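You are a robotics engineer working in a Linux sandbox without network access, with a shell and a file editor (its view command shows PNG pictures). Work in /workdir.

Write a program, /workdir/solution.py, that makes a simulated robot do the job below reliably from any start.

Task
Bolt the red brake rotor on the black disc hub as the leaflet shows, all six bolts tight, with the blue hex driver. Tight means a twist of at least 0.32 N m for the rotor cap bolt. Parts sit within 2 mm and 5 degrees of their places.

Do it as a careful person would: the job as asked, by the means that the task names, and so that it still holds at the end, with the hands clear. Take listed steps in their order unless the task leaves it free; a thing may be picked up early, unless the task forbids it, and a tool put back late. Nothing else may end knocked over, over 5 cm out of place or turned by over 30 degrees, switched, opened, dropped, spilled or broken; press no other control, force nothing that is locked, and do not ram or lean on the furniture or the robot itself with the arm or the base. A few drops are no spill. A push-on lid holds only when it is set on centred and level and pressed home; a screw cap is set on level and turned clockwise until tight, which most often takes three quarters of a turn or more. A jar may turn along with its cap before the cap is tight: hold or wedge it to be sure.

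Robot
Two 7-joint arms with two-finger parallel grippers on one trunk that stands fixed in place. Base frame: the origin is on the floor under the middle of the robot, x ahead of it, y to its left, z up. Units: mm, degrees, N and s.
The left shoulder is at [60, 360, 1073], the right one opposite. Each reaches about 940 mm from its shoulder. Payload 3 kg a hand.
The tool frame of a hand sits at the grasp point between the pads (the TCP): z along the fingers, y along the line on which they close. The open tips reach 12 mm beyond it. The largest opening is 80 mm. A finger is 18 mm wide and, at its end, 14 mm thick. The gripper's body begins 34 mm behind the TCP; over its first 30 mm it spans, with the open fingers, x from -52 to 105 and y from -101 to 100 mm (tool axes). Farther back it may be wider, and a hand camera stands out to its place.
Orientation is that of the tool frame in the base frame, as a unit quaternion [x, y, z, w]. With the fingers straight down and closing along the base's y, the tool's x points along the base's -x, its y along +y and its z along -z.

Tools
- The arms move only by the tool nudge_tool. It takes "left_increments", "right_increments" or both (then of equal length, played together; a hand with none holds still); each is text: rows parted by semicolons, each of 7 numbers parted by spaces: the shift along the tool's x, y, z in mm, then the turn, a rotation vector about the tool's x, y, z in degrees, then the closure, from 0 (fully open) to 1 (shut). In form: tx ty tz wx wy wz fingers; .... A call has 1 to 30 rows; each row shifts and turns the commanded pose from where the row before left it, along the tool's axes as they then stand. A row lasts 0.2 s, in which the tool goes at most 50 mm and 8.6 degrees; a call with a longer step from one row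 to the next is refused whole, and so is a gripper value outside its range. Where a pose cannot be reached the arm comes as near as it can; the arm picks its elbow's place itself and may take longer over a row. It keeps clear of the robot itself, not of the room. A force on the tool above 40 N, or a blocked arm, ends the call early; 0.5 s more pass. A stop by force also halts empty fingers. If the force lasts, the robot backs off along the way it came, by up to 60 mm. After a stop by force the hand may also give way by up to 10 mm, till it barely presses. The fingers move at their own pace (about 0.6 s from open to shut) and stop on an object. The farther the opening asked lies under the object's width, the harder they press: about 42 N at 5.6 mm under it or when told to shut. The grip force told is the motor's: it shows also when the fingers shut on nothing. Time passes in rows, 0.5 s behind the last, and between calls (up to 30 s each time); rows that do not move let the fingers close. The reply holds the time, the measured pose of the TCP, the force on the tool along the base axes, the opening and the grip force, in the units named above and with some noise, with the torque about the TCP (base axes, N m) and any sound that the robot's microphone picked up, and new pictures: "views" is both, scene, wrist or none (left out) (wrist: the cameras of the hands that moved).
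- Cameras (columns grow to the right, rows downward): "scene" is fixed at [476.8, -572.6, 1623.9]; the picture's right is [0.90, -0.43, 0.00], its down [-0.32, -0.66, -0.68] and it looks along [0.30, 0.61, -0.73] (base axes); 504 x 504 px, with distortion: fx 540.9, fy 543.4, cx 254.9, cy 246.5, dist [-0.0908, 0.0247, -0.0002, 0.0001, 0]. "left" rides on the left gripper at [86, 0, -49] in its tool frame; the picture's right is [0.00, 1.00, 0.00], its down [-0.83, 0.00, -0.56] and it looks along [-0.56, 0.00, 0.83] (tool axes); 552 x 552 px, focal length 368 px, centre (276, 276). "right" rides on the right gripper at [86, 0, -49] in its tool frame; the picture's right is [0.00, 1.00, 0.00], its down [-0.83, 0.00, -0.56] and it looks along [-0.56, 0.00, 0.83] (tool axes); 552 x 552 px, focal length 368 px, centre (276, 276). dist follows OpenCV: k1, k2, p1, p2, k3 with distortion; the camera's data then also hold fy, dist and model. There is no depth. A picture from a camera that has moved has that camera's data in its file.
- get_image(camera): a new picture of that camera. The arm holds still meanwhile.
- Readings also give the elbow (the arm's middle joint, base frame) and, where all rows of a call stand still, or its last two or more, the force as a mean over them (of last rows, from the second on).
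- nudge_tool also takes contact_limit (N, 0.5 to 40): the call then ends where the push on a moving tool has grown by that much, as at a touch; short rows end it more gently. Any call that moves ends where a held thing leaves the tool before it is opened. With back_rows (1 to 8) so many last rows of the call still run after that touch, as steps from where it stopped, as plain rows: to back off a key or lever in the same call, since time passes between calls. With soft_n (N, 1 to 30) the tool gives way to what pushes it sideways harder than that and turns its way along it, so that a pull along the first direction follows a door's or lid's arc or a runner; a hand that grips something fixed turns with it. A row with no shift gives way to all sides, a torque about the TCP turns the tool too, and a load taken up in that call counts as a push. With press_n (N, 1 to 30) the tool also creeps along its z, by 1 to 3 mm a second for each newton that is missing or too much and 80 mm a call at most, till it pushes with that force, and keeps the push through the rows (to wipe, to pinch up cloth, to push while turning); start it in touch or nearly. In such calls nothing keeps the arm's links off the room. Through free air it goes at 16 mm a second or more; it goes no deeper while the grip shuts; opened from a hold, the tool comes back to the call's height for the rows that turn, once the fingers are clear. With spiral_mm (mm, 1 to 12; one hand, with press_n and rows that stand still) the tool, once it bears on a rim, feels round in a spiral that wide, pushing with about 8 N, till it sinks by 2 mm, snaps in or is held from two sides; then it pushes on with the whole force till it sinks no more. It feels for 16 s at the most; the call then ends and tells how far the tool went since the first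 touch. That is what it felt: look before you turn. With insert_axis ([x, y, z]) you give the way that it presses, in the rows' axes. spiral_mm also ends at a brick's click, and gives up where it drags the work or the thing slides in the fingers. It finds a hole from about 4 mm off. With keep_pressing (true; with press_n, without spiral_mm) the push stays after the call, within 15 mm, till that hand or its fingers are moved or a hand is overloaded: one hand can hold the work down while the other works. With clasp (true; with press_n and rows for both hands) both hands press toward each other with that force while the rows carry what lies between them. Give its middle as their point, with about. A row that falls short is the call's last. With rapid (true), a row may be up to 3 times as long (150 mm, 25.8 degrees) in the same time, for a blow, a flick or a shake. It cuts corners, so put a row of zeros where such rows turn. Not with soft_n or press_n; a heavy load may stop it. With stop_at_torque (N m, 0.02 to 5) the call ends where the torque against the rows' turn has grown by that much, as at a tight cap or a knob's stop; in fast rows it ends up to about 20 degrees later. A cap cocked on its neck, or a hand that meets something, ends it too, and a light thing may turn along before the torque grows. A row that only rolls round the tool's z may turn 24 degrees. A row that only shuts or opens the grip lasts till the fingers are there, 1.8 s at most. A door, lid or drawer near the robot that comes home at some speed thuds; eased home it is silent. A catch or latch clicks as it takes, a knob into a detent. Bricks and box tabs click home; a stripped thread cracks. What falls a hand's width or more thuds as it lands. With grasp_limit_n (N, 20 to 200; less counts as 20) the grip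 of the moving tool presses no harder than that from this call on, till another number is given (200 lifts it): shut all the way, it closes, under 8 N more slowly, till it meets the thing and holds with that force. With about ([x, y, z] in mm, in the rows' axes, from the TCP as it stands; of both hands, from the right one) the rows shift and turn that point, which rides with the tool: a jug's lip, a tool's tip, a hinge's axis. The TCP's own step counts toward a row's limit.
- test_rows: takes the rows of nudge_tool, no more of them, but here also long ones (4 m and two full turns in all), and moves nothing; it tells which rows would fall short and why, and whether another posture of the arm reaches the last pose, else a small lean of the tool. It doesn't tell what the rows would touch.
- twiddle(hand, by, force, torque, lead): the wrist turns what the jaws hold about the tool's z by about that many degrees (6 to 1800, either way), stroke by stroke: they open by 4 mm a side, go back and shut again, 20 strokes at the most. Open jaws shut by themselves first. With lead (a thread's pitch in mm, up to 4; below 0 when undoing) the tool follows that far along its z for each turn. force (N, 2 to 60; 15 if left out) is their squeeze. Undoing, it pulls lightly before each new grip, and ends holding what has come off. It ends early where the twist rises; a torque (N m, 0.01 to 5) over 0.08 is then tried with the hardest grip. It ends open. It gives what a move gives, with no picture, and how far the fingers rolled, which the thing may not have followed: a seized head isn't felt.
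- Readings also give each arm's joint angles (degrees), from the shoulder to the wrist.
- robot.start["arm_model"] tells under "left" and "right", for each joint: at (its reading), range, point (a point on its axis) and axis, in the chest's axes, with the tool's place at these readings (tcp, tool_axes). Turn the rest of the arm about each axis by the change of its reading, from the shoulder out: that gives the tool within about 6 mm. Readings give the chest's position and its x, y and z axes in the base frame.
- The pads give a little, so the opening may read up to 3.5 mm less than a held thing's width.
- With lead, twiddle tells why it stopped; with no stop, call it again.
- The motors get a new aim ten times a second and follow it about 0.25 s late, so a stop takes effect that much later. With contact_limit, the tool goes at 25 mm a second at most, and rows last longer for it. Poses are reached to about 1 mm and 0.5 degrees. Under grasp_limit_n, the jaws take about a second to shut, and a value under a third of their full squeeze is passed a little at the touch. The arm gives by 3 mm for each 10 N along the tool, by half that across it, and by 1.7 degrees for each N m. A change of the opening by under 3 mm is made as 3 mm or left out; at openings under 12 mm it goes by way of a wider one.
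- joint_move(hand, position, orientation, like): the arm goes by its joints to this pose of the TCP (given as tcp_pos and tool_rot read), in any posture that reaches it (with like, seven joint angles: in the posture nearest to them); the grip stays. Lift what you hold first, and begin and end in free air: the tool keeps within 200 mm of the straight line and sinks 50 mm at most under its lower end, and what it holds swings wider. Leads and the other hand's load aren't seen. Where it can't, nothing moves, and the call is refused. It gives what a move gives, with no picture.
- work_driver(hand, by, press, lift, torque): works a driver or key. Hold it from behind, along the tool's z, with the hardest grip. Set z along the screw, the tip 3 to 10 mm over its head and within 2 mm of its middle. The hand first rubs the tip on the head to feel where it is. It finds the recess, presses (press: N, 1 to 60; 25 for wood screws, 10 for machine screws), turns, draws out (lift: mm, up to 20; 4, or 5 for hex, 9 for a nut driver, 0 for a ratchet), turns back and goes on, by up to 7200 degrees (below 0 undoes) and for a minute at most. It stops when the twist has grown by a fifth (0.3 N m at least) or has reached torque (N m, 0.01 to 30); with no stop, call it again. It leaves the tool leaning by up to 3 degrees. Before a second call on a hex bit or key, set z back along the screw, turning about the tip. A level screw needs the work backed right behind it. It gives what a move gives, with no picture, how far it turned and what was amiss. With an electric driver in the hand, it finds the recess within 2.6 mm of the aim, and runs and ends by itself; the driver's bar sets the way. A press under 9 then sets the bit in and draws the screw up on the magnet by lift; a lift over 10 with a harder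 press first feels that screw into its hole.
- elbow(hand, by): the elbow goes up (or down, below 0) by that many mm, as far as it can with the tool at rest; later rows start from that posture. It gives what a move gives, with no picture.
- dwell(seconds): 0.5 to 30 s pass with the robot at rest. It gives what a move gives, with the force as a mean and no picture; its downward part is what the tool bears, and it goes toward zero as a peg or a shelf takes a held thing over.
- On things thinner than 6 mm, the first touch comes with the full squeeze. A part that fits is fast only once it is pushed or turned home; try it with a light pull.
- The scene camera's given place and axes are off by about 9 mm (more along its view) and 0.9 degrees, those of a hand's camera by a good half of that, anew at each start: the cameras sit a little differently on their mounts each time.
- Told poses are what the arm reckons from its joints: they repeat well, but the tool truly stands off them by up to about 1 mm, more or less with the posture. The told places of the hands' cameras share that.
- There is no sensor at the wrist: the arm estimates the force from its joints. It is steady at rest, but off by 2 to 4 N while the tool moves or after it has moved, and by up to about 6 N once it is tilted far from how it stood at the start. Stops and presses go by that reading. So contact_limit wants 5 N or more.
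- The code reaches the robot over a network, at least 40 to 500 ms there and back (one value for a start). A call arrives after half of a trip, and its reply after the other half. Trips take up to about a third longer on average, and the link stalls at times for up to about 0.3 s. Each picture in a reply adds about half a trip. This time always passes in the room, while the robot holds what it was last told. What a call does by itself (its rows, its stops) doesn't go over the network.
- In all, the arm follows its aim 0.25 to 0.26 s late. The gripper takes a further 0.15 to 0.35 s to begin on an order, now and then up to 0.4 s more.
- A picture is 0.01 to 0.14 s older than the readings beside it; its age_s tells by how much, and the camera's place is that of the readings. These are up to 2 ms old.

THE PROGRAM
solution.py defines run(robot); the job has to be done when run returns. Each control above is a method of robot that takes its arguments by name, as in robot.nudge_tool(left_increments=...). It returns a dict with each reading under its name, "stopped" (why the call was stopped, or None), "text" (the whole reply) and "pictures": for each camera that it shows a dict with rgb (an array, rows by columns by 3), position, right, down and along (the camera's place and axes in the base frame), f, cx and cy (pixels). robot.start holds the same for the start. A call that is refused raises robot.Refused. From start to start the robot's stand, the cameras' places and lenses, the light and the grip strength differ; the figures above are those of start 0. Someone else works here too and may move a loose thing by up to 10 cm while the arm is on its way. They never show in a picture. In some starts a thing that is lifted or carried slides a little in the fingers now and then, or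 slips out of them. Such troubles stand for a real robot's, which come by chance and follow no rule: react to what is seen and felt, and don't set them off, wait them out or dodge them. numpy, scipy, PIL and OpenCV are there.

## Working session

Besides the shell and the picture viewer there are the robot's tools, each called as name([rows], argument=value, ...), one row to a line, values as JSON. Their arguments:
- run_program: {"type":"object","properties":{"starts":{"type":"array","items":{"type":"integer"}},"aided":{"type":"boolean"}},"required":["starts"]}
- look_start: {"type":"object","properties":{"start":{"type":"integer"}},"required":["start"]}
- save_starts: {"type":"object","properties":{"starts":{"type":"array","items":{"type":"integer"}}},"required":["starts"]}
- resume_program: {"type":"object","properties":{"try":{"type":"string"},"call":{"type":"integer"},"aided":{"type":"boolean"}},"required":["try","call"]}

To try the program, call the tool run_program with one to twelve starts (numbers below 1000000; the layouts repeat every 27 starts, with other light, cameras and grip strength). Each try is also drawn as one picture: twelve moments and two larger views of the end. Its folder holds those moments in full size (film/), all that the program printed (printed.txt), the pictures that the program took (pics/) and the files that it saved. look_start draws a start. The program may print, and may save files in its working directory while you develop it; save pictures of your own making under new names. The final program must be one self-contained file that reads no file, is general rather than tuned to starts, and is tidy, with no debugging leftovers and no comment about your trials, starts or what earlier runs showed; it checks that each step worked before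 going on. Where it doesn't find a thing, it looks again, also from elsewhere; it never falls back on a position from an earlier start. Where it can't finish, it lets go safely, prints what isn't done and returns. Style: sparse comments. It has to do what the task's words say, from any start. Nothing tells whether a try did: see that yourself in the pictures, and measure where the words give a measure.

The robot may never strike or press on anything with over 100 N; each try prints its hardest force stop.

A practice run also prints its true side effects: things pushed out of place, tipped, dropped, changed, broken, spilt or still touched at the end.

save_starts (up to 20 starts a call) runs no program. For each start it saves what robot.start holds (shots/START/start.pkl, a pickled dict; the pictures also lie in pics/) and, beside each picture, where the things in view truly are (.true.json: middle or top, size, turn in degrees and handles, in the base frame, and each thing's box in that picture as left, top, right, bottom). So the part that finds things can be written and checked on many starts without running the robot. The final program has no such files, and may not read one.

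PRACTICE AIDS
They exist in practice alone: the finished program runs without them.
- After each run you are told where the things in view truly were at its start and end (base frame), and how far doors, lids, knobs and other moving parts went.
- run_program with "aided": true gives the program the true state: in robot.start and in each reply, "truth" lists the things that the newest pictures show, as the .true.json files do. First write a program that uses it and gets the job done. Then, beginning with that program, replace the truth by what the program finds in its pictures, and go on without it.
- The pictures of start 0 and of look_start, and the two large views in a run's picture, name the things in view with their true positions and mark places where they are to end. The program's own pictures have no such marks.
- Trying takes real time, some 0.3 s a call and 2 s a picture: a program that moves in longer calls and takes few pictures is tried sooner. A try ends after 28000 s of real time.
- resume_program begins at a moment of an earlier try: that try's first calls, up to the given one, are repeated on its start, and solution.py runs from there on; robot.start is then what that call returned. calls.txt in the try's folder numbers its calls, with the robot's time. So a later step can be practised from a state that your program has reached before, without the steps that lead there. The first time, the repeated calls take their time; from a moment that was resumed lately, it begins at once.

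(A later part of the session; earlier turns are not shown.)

```bash
cd /workdir; ls; ls dev runs | head -80; cat build.sh; wc -l dev/*.py
```

```text
build.sh
dev
dev_018
dev_024
dev_031
dev_032
dev_033
pics
resume.sh
runs
shots
solution.py
start0
v
dev:
a_head.py
b_vis.py
base.py
c_parts.py
cal1.npy
calL.pkl
calR.pkl
d_arm.py
dep.sh
drop1.py
e1.py
e10.py
e2.py
e3.py
e4.py
e5.py
e6.py
e7.py
e8.py
e9.py
e_job.py
load.py
log.py
m1.py
m2.py
m3.py
m4.py
mont.py
multi.py
off.py
rect.npy
show.py
stop3.py
t1.py
t10.py
t11.py
t12.py
t13.py
t14.py
t15.py
t16.py
t2.py
t20.py
t21.py
t22.py
t23.py
t24.py
t25.py
t26.py
t27.py
t28.py
t3.py
t30.py
t31.py
t32.py
t33.py
t34.py
t35.py
t36.py
t4.py
t40.py
t41.py
t42.py
t5.py
t6.py
t7.py
t8.py
t9.py
z_debug.py

runs:
003_start1
004_start1
005_start1
006_start1
007_start1
008_start1
009_start1
010_start1
#!/bin/bash
# build.sh [final | extra files]
cd /workdir
if [ "$1" = final ]; then cat dev/{a_head,b_vis,c_parts,d_arm,e_job}.py | grep -v '#D$' > solution.py
else cat dev/{a_head,b_vis,c_parts,d_arm,e_job,z_debug}.py "$@" > solution.py; fi
python3 -c "import ast;ast.parse(open('solution.py').read())" && wc -l solution.py
    75 dev/a_head.py
   257 dev/b_vis.py
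    60 dev/base.py
   109 dev/c_parts.py
   177 dev/d_arm.py
    42 dev/drop1.py
    27 dev/e1.py
    14 dev/e10.py
    34 dev/e2.py
    21 dev/e3.py
    26 dev/e4.py
    21 dev/e5.py
    20 dev/e6.py
    17 dev/e7.py
    15 dev/e8.py
    27 dev/e9.py
   573 dev/e_job.py
    56 dev/load.py
    16 dev/log.py
    44 dev/m1.py
    25 dev/m2.py
    33 dev/m3.py
    12 dev/m4.py
     8 dev/mont.py
    13 dev/multi.py
    35 dev/off.py
    12 dev/show.py
     8 dev/stop3.py
    19 dev/t1.py
    24 dev/t10.py
    15 dev/t11.py
    11 dev/t12.py
    13 dev/t13.py
    11 dev/t14.py
    10 dev/t15.py
    20 dev/t16.py
    31 dev/t2.py
    21 dev/t20.py
    28 dev/t21.py
    13 dev/t22.py
    12 dev/t23.py
    21 dev/t24.py
    14 dev/t25.py
     8 dev/t26.py
    17 dev/t27.py
    12 dev/t28.py
    58 dev/t3.py
    15 dev/t30.py
    12 dev/t31.py
    22 dev/t32.py
    10 dev/t33.py
    25 dev/t34.py
    44 dev/t35.py
    13 dev/t36.py
    13 dev/t4.py
    26 dev/t40.py
    13 dev/t41.py
    15 dev/t42.py
    12 dev/t5.py
    14 dev/t6.py
    11 dev/t7.py
    13 dev/t8.py
    15 dev/t9.py
    98 dev/z_debug.py
  2506 total
```

```bash
cd /workdir; cat dev/a_head.py dev/b_vis.py
```

```text
"""Bolts the brake rotor on the disc hub: the left arm sets the rotor, the right arm fits and drives the bolts."""
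import cv2
import numpy as np
from scipy.ndimage import map_coordinates
from scipy.optimize import least_squares
from scipy.spatial.transform import Rotation

UP = np.array([0.0, 0.0, 1.0])
DOWN = np.diag([-1.0, 1.0, -1.0])


class Trouble(Exception):
    pass


def vec(x=0.0, y=0.0, z=0.0):
    return np.array([x, y, z], float)


def rot(axis, degrees):
    return Rotation.from_euler(axis, degrees, degrees=True).as_matrix()


def spin(vector):
    return Rotation.from_rotvec(vector, degrees=True).as_matrix()


def polar(radius, degrees, z=0.0):
    a = np.radians(degrees)
    return np.stack(np.broadcast_arrays(radius * np.cos(a), radius * np.sin(a), z), -1)


def bearing(v):
    return np.degrees(np.arctan2(v[1], v[0]))


def level(v):
    return np.hypot(v[0], v[1])


def wrap(angle, period=360.0):
    return (angle + period / 2) % period - period / 2


def unit(v):
    return v / (np.linalg.norm(v, axis=-1, keepdims=True) + 1e-9)


class Pose:
    def __init__(self, p, R=np.eye(3)):
        self.p, self.R = np.array(p, float), np.array(R, float)

    def __call__(self, points):
        return np.asarray(points, float) @ self.R.T + self.p

    def __matmul__(self, other):
        return Pose(self(other.p), self.R @ other.R)

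    def inverse(self):
        return Pose(-self.p @ self.R, self.R.T)

    def moved(self, shift, turn=(0, 0, 0)):
        return Pose(self.p + shift, spin(turn) @ self.R)

    @property
    def yaw(self):
        return bearing(self.R[:, 0])

    @property
    def tilt(self):
        return np.degrees(np.arccos(min(1.0, abs(self.R[2, 2]))))


def upright(p, yaw):
    return Pose(p, rot('z', yaw))


# ---------------------------------------------------------------- pictures

CHANNELS = {'light': (.33, .34, .33), 'dark': (-.33, -.34, -.33), 'red': (1, -.7, -.3), 'blue': (-.7, -.3, 1),
            'wood': (1, -.3, -.7), 'cool': (0, .5, .5)}
CAMERA = Pose([86, 0, -48.9], Rotation.from_matrix([[0, -.8271, -.5621], [1, 0, 0], [0, -.5621, .8271]]).as_matrix())


class View:
    """A hand camera's picture. mount, the camera's offset from its told place, is shared by its pictures."""

    def __init__(self, picture, mount, opening):
        axes = np.array([picture['right'], picture['down'], picture['along']]).T
        self.told = Pose(picture['position'], Rotation.from_matrix(axes).as_matrix())
        self.tool = self.told @ CAMERA.inverse()
        self.rgb = picture['rgb'].astype(np.float32)
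        self.f, self.centre = picture['f'], np.array([picture['cx'], picture['cy']]) - 0.5
        self.mount, self.opening = mount, opening
        self.cache = {'all': np.ones(self.rgb.shape[:2], np.float32)}
        self.cache['free'] = self.cache['all'].copy()
        for side in (1, -1):
            for ys, zs in (((-.5, 15), (-5, 12)), ((8, 30), (-34, -4))):
                self.hide(self.tool(box((-9.5, 9.5), side * (opening / 2 + np.array(ys)), zs)))

    def hide(self, solid):
        cv2.fillConvexPoly(self.cache['free'], cv2.convexHull(self.project(solid).astype(np.int32)), 0)

    def camera(self, mount=None):
        mount = self.mount if mount is None else mount
        return self.told @ Pose(mount[:3], spin(mount[3:]))

    def project(self, points, mount=None):
        q = self.camera(mount).inverse()(points)
        return q[..., :2] / np.maximum(q[..., 2:], 1.0) * self.f + self.centre

    def channel(self, name):
        if name not in self.cache:
            if name in CHANNELS:
                image = cv2.GaussianBlur(self.rgb @ np.float32(CHANNELS[name]), (0, 0), 0.7)
            elif name == 'black':
                light = self.channel('light')
                image = np.clip(2.6 - 3 * light / np.median(light), 0, 1)
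            elif name == 'log':
                image = np.log(self.channel('light') + 8)
            elif name == 'gloom':
                image = -60 * self.channel('log')
            else:
                image = self.channel(name[:-4]) / (self.channel('light') + 15)
            self.cache[name] = image
        return self.cache[name]

    def sample(self, name, uv):
        return map_coordinates(self.channel(name), [uv[..., 1], uv[..., 0]], order=1)

    def plan(self, name, centre, half, step):
        """The level plane through centre as seen from above (rows along y), and where the picture covers it."""
        axis = np.arange(-half, half + step / 2, step)
        grid = np.dstack([*np.meshgrid(axis, axis), np.zeros((len(axis),) * 2)]) + centre
        uv = self.project(grid).astype(np.float32)
        image, free = (cv2.remap(self.channel(n), uv[..., 0], uv[..., 1], cv2.INTER_LINEAR) for n in (name, 'free'))
        return image, free > 0.99


class Edge:
    """A closed flat outline, counterclockwise round where the channel is high, on a wall that deep."""

    def __init__(self, points, channel, wall=0.0, step=4.0):
        ring = np.vstack([points, points[:1]])
        s = np.r_[0, np.cumsum(np.linalg.norm(np.diff(ring, axis=0), axis=1))]
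        at = np.linspace(0, s[-1], max(6, int(s[-1] / step)), endpoint=False) + 0.3

        def on_ring(d):
            return np.stack([np.interp(d, s, ring[:, i], period=s[-1]) for i in range(3)], -1)

        self.points, self.tangents = on_ring(at), unit(on_ring(at + step / 4) - on_ring(at - step / 4))
        self.channel, self.wall = channel, wall

    def samples(self, camera):
        outward = np.cross(self.tangents, UP)
        sight = self.points - camera.p
        shows_wall = np.sum(outward * sight, 1) < 0
        normals = unit(np.cross(sight, self.tangents))
        return self.points - np.outer(shows_wall, UP) * self.wall, normals


class Solid:
    """A convex body on which the channel is high; it is seen by its silhouette."""

    def __init__(self, points, channel, step=4.0):
        self.points, self.channel, self.step = np.reshape(points, (-1, 3)), channel, step

    def samples(self, camera):
        q = camera.inverse()(self.points)
        hull = cv2.convexHull(np.float32(q[:, :2] / np.maximum(q[:, 2:], 1.0)), returnPoints=False).ravel()
        ring = self.points[np.r_[hull, hull[0]]]
        s = np.r_[0, np.cumsum(np.linalg.norm(np.diff(ring, axis=0), axis=1))]
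        at = np.arange(self.step / 2, s[-1], self.step)
        points = np.stack([np.interp(at, s, ring[:, i]) for i in range(3)], -1)
        tangents = np.diff(ring, axis=0)[np.searchsorted(s, at) - 1]
        return points, unit(np.cross(tangents, points - camera.p))


class Line:
    """A straight edge; the channel falls toward outward."""

    def __init__(self, start, end, outward, channel, n=10):
        self.points, self.outward, self.channel = np.linspace(start, end, n), outward, channel

    def samples(self, camera):
        normals = unit(np.cross(self.points - camera.p, self.points[-1] - self.points[0]))
        return self.points, normals * np.sign(normals @ self.outward)[:, None]


def circle(radius, centre=(0, 0, 0), n=24):
    return polar(radius, np.arange(n) * 360 / n) + centre


def cylinder(radius, low, high, centre=(0, 0, 0)):
    return np.vstack([circle(radius, vec(z=z) + centre) for z in (low, high)])


def box(xs, ys, zs):
    return np.array([[x, y, z] for x in xs for y in ys for z in zs], float)


def find_edges(view, model, pose, reach, within='free'):
    """Model points in view, their normals in the picture, and the best edge within reach pixels of each."""
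    camera = pose.inverse() @ view.camera()
    offsets = np.arange(-reach - 1.5, reach + 1.6, 0.5)
    found = []
    for channel in sorted({piece.channel for piece in model}):
        points, normals = map(np.vstack, zip(*(piece.samples(camera) for piece in model if piece.channel == channel)))
        uv = view.project(pose(points))
        normals = unit((normals @ camera.R)[:, :2])
        line = uv[:, None] + offsets[:, None] * normals[:, None]
        seen = view.sample(within, line[:, [0, -1]]).min(1) > 0.99
        points, normals, uv, line = points[seen], normals[seen], uv[seen], line[seen]
        profile = view.sample(channel, line)
        fall, inner = profile[:, :-4] - profile[:, 4:], offsets[2:-2]
        peaks = (fall[:, 1:-1] >= fall[:, :-2]) & (fall[:, 1:-1] > fall[:, 2:])
        best = np.argmax(peaks * fall[:, 1:-1] * np.exp(-0.5 * (inner[1:-1] / reach) ** 2), 1) + 1
        row = np.arange(len(best))
        a, b, c = fall[row, best - 1], fall[row, best], fall[row, best + 1]
        offset = inner[best] + 0.25 * (a - c) / np.minimum(a - 2 * b + c, -1e-6)
        weight = peaks[row, best - 1] * np.clip((b - 2) / (4 + 0.1 * view.sample('light', uv)), 0, 1)
        found.append(np.c_[points, normals, uv + np.clip(offset, -reach, reach)[:, None] * normals, weight])
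    return np.vstack(found)


LEVEL, FLAT, FREE = (0, 1, 2, 5), (0, 1, 5), (0, 1, 2, 3, 4, 5)


def pad_outline(opening):
    edges = [((8.7, 9.55, -3), (8.7, 9.5, 9.5), (0, 1, 0)), ((-7.5, 8, -4.75), (7.5, 8, -4.75), (0, 1, 0)),
             ((8.7, 7.5, 11.06), (8.7, 1.5, 11.06), (0, 0, 1)), ((-8.7, 1.5, -4.3), (-8.7, 6.5, -4.3), (-1, 0, 0))]
    return [Line(*((np.add(p, vec(y=opening / 2)) * side) for p in (a, b)), np.multiply(out, side), 'dark')
            for side in ([1, 1, 1], [1, -1, 1]) for a, b, out in edges]


def softened(miss, scale):
    return np.sign(miss) * scale * np.sqrt(np.log1p((miss / scale) ** 2))


def misses(view, pose, edges, mount=None):
    return np.sum((view.project(pose(edges[:, :3]), mount) - edges[:, 5:7]) * edges[:, 3:5], 1)


def match(model, views, pose):
    """The share of the outline that lies on edges, in the picture where it is least."""
    found = [(v, find_edges(v, model, pose, 2)) for v in views]
    return min(np.sum((abs(misses(v, pose, e)) < 1) & (e[:, 7] > 0.25)) / max(len(e), 10) for v, e in found)


def fit(model, views, pose, free=LEVEL, reaches=(6, 4, 2.5, 2), calibrate=False):
    """Refines the free parts of a pose and, on request, the camera's mount."""
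    mount, n = views[0].mount, len(free)

    def changed(x):
        step = np.zeros(6)
        step[list(free)] = x[:n]
        return pose.moved(step[:3], step[3:])

    def cost(x):
        at, trial = changed(x), mount + x[n:] if calibrate else None
        miss = np.concatenate([misses(v, fixed or at, e, trial) for v, fixed, e in found])
        prior = trial / np.repeat([5, .5 if model else .01], 3) if calibrate else []
        return np.r_[softened(miss, reach / 4) * np.sqrt(weights), prior, x[:n] * 0.02]

    for reach in reaches:
        found = [(v, None, find_edges(v, model, pose, reach)) for v in views if model]
        if calibrate:
            found += [(v, v.tool, find_edges(v, pad_outline(v.opening), v.tool, reach, 'all')) for v in views]
        weights = np.concatenate([e[:, 7] for _, _, e in found])
        if weights.sum() < 4:
            break
        x = least_squares(cost, np.zeros(n + 6 * calibrate), x_scale='jac', max_nfev=15).x
        pose = changed(x)
        if calibrate:
            mount += x[n:]
    return pose


def seat_camera(view):
    """Finds the camera's place on its mount from the finger pads in its picture."""
    camera = view.tool.inverse() @ view.camera()
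    points, normals = map(np.vstack, zip(*(line.samples(camera) for line in pad_outline(view.opening))))
    across = 3 * unit((normals @ camera.R)[:, :2])
    shifts = box(*[np.arange(-16, 16.5)] * 2, np.arange(-20, 20.5))
    q = camera.inverse()(points) - shifts[:, None]
    uv = np.float32(q[..., :2] / q[..., 2:] * view.f + view.centre)
    step = np.clip(view.sample('log', uv + across) - view.sample('log', uv - across), -.2, .6)
    step = step.reshape(len(shifts), 8, -1).mean(2)
    view.mount[:3] += shifts[np.argmax(step[:, [0, 1, 4, 5]].min(1) + step.mean(1))]
    fit([], [view], view.tool, (), calibrate=True)


def stencil(polygons, half, step, yaw):
    """A plan-view template from (outline, value) pairs."""
    fine, size = step / 4, int(half / step) * 2 + 1
    image = np.zeros((size * 4,) * 2, np.float32)
    for outline, value in polygons:
        pixels = (outline @ rot('z', yaw).T)[:, :2] / fine + size * 2 - 0.5
        cv2.fillPoly(image, [np.round(pixels).astype(np.int32)], value)
    return cv2.resize(image, (size, size), interpolation=cv2.INTER_AREA)


def correlate(image, template):
    return cv2.filter2D(np.float32(image), -1, template, borderType=cv2.BORDER_CONSTANT)


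def peak(score, centre, step):
    row, column = np.unravel_index(np.argmax(score), score.shape)
    return score[row, column], centre + vec(column - score.shape[1] // 2, row - score.shape[0] // 2) * step


def search(views, mark, polygons, size, centre, half, step, heights, yaws):
    """The level pose at which a template's marked parts show mark(view) and its negative parts do not."""
    templates = [stencil(polygons, size, step, yaw) for yaw in yaws]
    templates = [t / np.where(t > 0, t[t > 0].sum(), -t[t < 0].sum()) for t in templates]
    best = -1.0, None
    for z in heights:
        at = vec(centre[0], centre[1], z)
        plans = [mark(view, at, half + size, step) for view in views]
        image = sum(p * seen for p, seen in plans) / np.maximum(sum(seen for _, seen in plans), 1)
        for yaw, template in zip(yaws, templates):
            score, p = peak(correlate(image, np.float32(template)), at, step)
            if score > best[0]:
                best = score, upright(p, yaw)
    return best[1], best[0]


def tint(name, low, high):
    def mark(view, *where):
        image, seen = view.plan(name + 'ness', *where)
        return np.clip((image - low) / (high - low), 0, 1), seen
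    return mark
```

```bash
cd /workdir; cat dev/c_parts.py dev/d_arm.py
```

```text
# ---------------------------------------------------------------- the parts

HOLE_RADIUS = 22.0
HOLES = -3.0 + 60 * np.arange(6)

# Rotor: the origin is the middle of its top face. A window is given by radius and the angles of its two sides.
WINDOW = np.array([[29.5, -15, 14], [31, -19.2, 19.6], [34, -18.7, 23.7], [36, -17.8, 25.9], [39, -16.1, 29.5],
                   [42, -14.5, 32.5], [45, -12.7, 35.7], [48, -11.1, 38.4], [51, -9.2, 41.3], [54, -7.5, 43.9],
                   [57, -5.6, 46.6], [60, -3.9, 48.8], [62, -2.5, 48.6], [63, 0, 46]])
WINDOWS = [np.vstack([polar(WINDOW[:, 0], WINDOW[:, 2]), polar(63, np.arange(42, 0, -4)),
                      polar(WINDOW[::-1, 0], WINDOW[::-1, 1]), polar(29.5, np.arange(-10, 14, 5))]) @ rot('z', a)
           for a in range(0, 360, 60)]
ROTOR = ([Edge(w, 'red', wall=2) for w in WINDOWS]
         + [Edge(circle(65.2, n=90), 'red'), Edge(circle(79.7, n=90), 'light', wall=0.8)]
         + [Edge(circle(2.4, polar(69 if k % 2 else 74.5, 10 * k, -0.3)), 'dark', step=2.5) for k in range(36)])
ROTOR_PLAN = [(circle(80), -1), (circle(65), 1), (circle(18), -1)] + [(w, -1) for w in WINDOWS]
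PEG_HEIGHT = 30.0


def find_rotor(views, centre, half, heights):
    guess, score = search(views, tint('red', .45, .8), ROTOR_PLAN, 82, centre, half, 2.5, heights, range(-30, 30, 5))
    return guess if score > 0.35 else None


# Hub: the origin is on its axis, level with the tops of the six bosses.
HUB_HEIGHT, UNDER_FLANGE = 121.0, -21.6
CAP = [Solid(cylinder(9.45, 4.8, 9.8), 'light', 2)]
FLANGES = [Solid(cylinder(29, z, z + 3.3), 'dark') for z in (UNDER_FLANGE, -71.5)]
HUB_BODY = CAP + FLANGES
HUB_HOLES = [Edge(circle(2.3, polar(HOLE_RADIUS, a)), 'dark', step=1.5) for a in HOLES]


def find_hub(views, centre, half, z):
    step, score = 2.0, 0
    for height, outer, inner, weight in ((-19, 27, 0, 1), (-70, 27, 0, 1), (9, 7, 0, -.7), (0, 21, 14, .7),
                                         (-19, 42, 34, -1), (-70, 42, 34, -1)):
        plans = [view.plan('black', vec(centre[0], centre[1], z + height), half + 44, step) for view in views]
        image = sum(p * seen for p, seen in plans) / np.maximum(sum(seen for _, seen in plans), 1)
        ring = stencil([(circle(outer), 1), (circle(inner), 0)], outer + 2, step, 0)
        score = score + weight * correlate(image, ring / ring.sum())
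    score, p = peak(score, vec(centre[0], centre[1], z), step)
    return Pose(p) if score > 1.0 else None


def fit_hub(views, guess):
    body = fit(HUB_BODY, views, guess, (0, 1, 2), (9, 6, 4, 2.5))

    def hole_contrast(yaw):
        holes = body.p + polar(HOLE_RADIUS, HOLES + yaw)[:, None]
        return sum(np.median(v.sample('log', v.project(holes + circle(3.5, n=12))), 1).sum()
                   - v.sample('log', v.project(holes + circle(1, n=6))).mean(1).sum() for v in views)

    yaw = max(np.arange(-30, 30), key=hole_contrast)
    return fit(HUB_BODY + HUB_HOLES, views, upright(body.p, yaw), reaches=(3, 2, 2))


def oblong(x, y):
    return np.array([[-x, -y, 0], [x, -y, 0], [x, y, 0], [-x, y, 0]], float)


# Rack: the origin is the middle of its top face; it runs along its y.
RACK_HEIGHT = 18.0
SLOTS = [vec(y=y) for y in range(70, -71, -28)]
RACK = [Solid(box((-7.1, 7.1), (-81.8, 81.8), (-RACK_HEIGHT, 0)), 'wood', 3)]


def head_at(top):
    return Edge(circle(4.0, top - UP * 0.7), 'cool', step=1.2)


# Bolt: the origin is the middle of the head's top.
HEAD_HEIGHT, BOLT_LENGTH = 5.0, 13.0
HEAD = [head_at(vec())]
SHANK = [Solid(cylinder(2.35, 1.25 - BOLT_LENGTH, -6), 'cool', 0.5)]


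def find_rack(views, centre, half, heights):
    plan = [(oblong(32, 102), -1), (oblong(8, 82), 1)]
    middles = np.asarray(heights) - RACK_HEIGHT / 2
    guess, score = search(views, tint('wood', .1, .3), plan, 108, centre, half, 2.0, middles, range(-45, 46, 3))
    return guess.moved(UP * RACK_HEIGHT / 2) if score > 0.55 else None


# Driver: the origin is the middle of the handle, which runs along its x. Block: the origin is the mouth of its hole.
def rounded_box(x, y, z, r):
    ball = np.vstack([circle(r * np.cos(a), vec(z=r * np.sin(a)), 16) for a in np.radians(np.arange(-90, 91, 22.5))])
    return box((r - x, x - r), (r - y, y - r), (r - z, z - r))[:, None] + ball


TIP = vec(z=-113.7)
HANDLE = [Solid(rounded_box(38.7, 8.25, 9.35, 4.5), 'blue', 1.5)]
SHAFT = [Solid(cylinder(1.65, 0, 35), 'gloom', 1), Line((-1.75, -0.7, 0), (-1.75, 0.7, 0), (-1, 0, 0), 'gloom', 30)]
BLOCK_HEIGHT = 39.5
BLOCK = [Solid(box((-15.9, 15.9), (-15.9, 15.9), (-BLOCK_HEIGHT, 0)), 'wood', 3)]


def find_driver(views, centre, half, heights):
    plan = [(oblong(52, 26), -1), (oblong(40, 9), 1)]
    guess, score = search(views, tint('blue', .25, .55), plan, 60, centre, half, 2.0, heights, range(0, 180, 6))
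    return guess if score > 0.45 else None


def shaft_end(view, handle):
    """Follows the dark shaft outward; gives how far its end lies off the model's tip, along the handle."""
    along = np.arange(25, -35, -0.25)
    light = view.sample('log', view.project(handle(TIP + np.outer(along, vec(1)))))
    return along[np.argmax(light > np.median(light[:40]) + 0.5)] + 1.75


# ---------------------------------------------------------------- the arms

REACH, ROLLS = 709.0, (-112, 195)
FINGERTIP, PAD_HEEL = 12.0, vec(-9, 0, -4.75)
GRIP_WIDTHS = {'rotor': 17.3, 'bolt': 6.8, 'driver': 17.0}
# Boxes (x range, y range, front z) in the tool frame; each runs back along the arm without end.
HAND = [((-22, 22), (-104, 104), -34), ((-52, 0), (-18, 18), -38), ((0, 105), (-15, 15), -38),
        ((-44, 44), (-44, 44), -100), ((-75, -20), (-75, -20), -105)]


def hand_pose(p, yaw, pitch=0.0):
    """Fingers down. At yaw 0 the camera is on the robot's side; a pitch swings the fingers away from the camera."""
    return Pose(p, rot('z', yaw) @ rot('y', -pitch) @ DOWN)


def gap(boxes, points):
    x, y, z = points.T
    return min(np.sqrt((x - np.clip(x, *xs)) ** 2 + (y - np.clip(y, *ys)) ** 2 + np.maximum(z - front, 0) ** 2).min(initial=999)
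               for xs, ys, front in boxes)


def hand_clearance(tool, points):
    return gap(HAND, tool.inverse()(points))


def finger_clearance(tool, opening, points):
    return gap([((-9.2, 9.2), sorted(side * (opening / 2 + np.array(ys))), front) for side in (1, -1)
                for ys, front in (((0, 14.5), FINGERTIP), ((8, 30), -4))], tool.inverse()(points))


class Arm:
    def __init__(self, robot, side):
        self.robot, self.side, self.hand = robot, side, 1 if side == 'right' else -1
        self.shoulder = robot.start['chest position'] + vec(60, -360 * self.hand)
        self.mount, self.bias = np.zeros(6), vec()
        self.closure, self.opening, self.floor, self.holds = 0.0, 80.0, 1000.0, None
        self.read(robot.start)
        self.aim = self.source = self.pose
        seat_camera(View(robot.start['pictures'][side], self.mount, self.width))

    def read(self, reply):
        names = 'tcp_pos', 'tool_rot', 'gripper_width', 'ft_force', 'torque'
        p, quaternion, self.width, self.force, torque = (reply[f'{self.side}_{name}'] for name in names)
        self.pose = Pose(p + self.bias, Rotation.from_quat(quaternion).as_matrix())
        self.twist = -self.pose.R[:, 2] @ torque

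    def spare(self, pose):
        """How much farther the arm could stretch at this pose."""
        x, y, z = pose.inverse()(self.shoulder) + vec(z=207)
        return REACH - np.hypot(z, np.hypot(x, y) - 88)

    def split(self, pose):
        """Place, lean (a rotation vector) and yaw, the yaw unwound to the wrist's range."""
        lean = unit(np.cross(pose.R[:, 2], UP)) * pose.tilt
        azimuth = bearing(pose.p - self.shoulder)
        roll = self.hand * (bearing(spin(-lean) @ -pose.R[:, 0]) - azimuth)
        return np.r_[pose.p, lean, azimuth + self.hand * (wrap(roll - 45) + 45)]

    def can_roll(self, pose):
        return ROLLS[0] <= self.hand * (self.split(pose)[6] - bearing(pose.p - self.shoulder)) <= ROLLS[1]

    def reaches(self, pose):
        return self.spare(pose) >= 0 and self.can_roll(pose)

    def yaw_at(self, place, roll):
        return bearing(place - self.shoulder) + self.hand * roll

    def leaned(self, pose, pivot):
        """The pose, swung about the pivot toward the shoulder until the arm reaches it."""
        axis = unit(np.cross(UP, self.shoulder - pivot))
        for angle in np.arange(0, 45, 0.25):
            swung = Pose(pivot, spin(axis * angle)) @ pose.moved(-pivot)
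            if self.spare(swung) >= 0:
                return swung
        raise Trouble(f'out of the {self.side} arm\'s reach')

    def send(self, rows, **options):
        """Runs the rows; tells whether one of the stops that were asked for ended them."""
        text = '; '.join(' '.join(f'{v:.4f}' for v in (*row, self.closure)) for row in rows)
        reply = self.robot.nudge_tool(**{f'{self.side}_increments': text}, **options)
        self.read(reply)
        stop = reply['stopped']
        if stop or 'out of reach' in reply['text']:
            self.aim = self.pose
        if self.holds and (abs(self.width - GRIP_WIDTHS[self.holds]) > 2.5 or 'left the tool' in (stop or '')):
            lost, self.holds = self.holds, None
            raise Trouble(f'the {lost} is not in the fingers')
        if stop and 'asked' not in stop and 'left the tool' not in stop and 'contact_limit' not in options:
            raise Trouble(f'the {self.side} hand was {stop}')
        return bool(stop)

    def go(self, *goals, mm=45.0, degrees=8.0, hold=0, **options):
        poses, start = [], self.split(self.aim)
        for end in map(self.split, goals):
            step = end - start
            n = int(np.ceil(max(np.linalg.norm(step[:3]) / mm, np.linalg.norm(step[3:]) / degrees) - 1e-3))
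            poses += [Pose(s[:3], spin(s[3:6]) @ rot('z', s[6]) @ DOWN) for s in np.linspace(start, end, n + 1)[1:]]
            start = end
        poses += [poses[-1] if poses else self.aim] * hold
        for first in range(0, len(poses), 30):
            rows = []
            for pose in poses[first:first + 30]:
                step, self.aim = self.aim.inverse() @ pose, pose
                rows.append([*step.p, *Rotation.from_matrix(step.R).as_rotvec(degrees=True)])
            if self.send(rows, **options):
                return True
        return False

    def travel(self, goal, **options):
        """Back along the fingers until all is clear, across, and in along the fingers."""
        def raised(pose):
            rise = max(0, self.floor + 100 * (self.holds == 'driver') - pose.p[2])
            return self.leaned(pose @ Pose(vec(z=rise / pose.R[2, 2])), pose.p)

        self.go(raised(self.aim), raised(goal), goal, **options)

    def correct(self):
        """Takes half of the measured miss into the aim; the other half is the joints' friction."""
        turn = Rotation.from_matrix(self.pose.R @ self.aim.R.T).as_rotvec(degrees=True)
        self.aim = self.aim.moved((self.pose.p - self.aim.p) / 2, turn / 2)

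    def settle(self, goal):
        for _ in range(3):
            self.go(goal, mm=4, hold=2)
            if level(self.pose.p - goal.p) < 0.4:
                break
            self.correct()

    def roll(self, angle, pivot, step, before=(), after=0, **options):
        """Turns about the tool's z through a point of the tool, clockwise as seen from above."""
        n = int(np.ceil(abs(angle) / step))
        self.aim = self.aim @ Pose(pivot + vec(z=sum(before)), rot('z', angle)) @ Pose(-pivot)
        rows = [[0, 0, z, 0, 0, 0] for z in before] + [[0, 0, 0, 0, 0, angle / n]] * n + [[0] * 6] * after
        return self.send(rows, about=pivot.round(2).tolist(), **options)

    def touch(self, goal, mm=1.0, limit=5, slack=2):
        """Goes toward the goal until something is in the way; tells whether something is."""
        way = unit(goal.p - self.aim.p)
        for _ in range(3):
            before = self.pose.p
            if not self.go(goal, mm=mm, contact_limit=limit) or (self.pose.p - before) @ way < 1:
                break
        return (goal.p - self.pose.p) @ way > slack

    def open(self, width):
        self.closure, self.opening, self.holds = 1 - width / 80, width, None
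        self.go(hold=1)

    def shut(self, name):
        self.closure = 1.0
        self.go(hold=1)
        self.holds, self.source = name, self.pose
        self.go(hold=1)

    def let_go(self):
        """Sets what the hand holds down where it was taken, and opens."""
        if self.holds:
            self.travel(self.leaned(self.source.moved(UP * 60), self.source.p), mm=25, hold=2)
            self.touch(self.source.moved(-UP), 2, 7)
        self.open(self.opening)

    def look(self):
        view = View(self.robot.get_image(camera=self.side)['pictures'][self.side], self.mount, self.width)
        self.bias += 0.5 * (view.tool.p - self.pose.p)
        self.pose = view.tool
        self.correct()
        return view

    def look_at(self, target, distance, roll=0.0, pitch=0.0):
        R = hand_pose(target, self.yaw_at(target, roll), pitch).R
        self.travel(self.leaned(Pose(target - R @ CAMERA(vec(z=distance)), R), target), hold=2)
        return self.look()

    def park(self):
        self.travel(hand_pose(vec(400, -400 * self.hand, 1150), 0))
```

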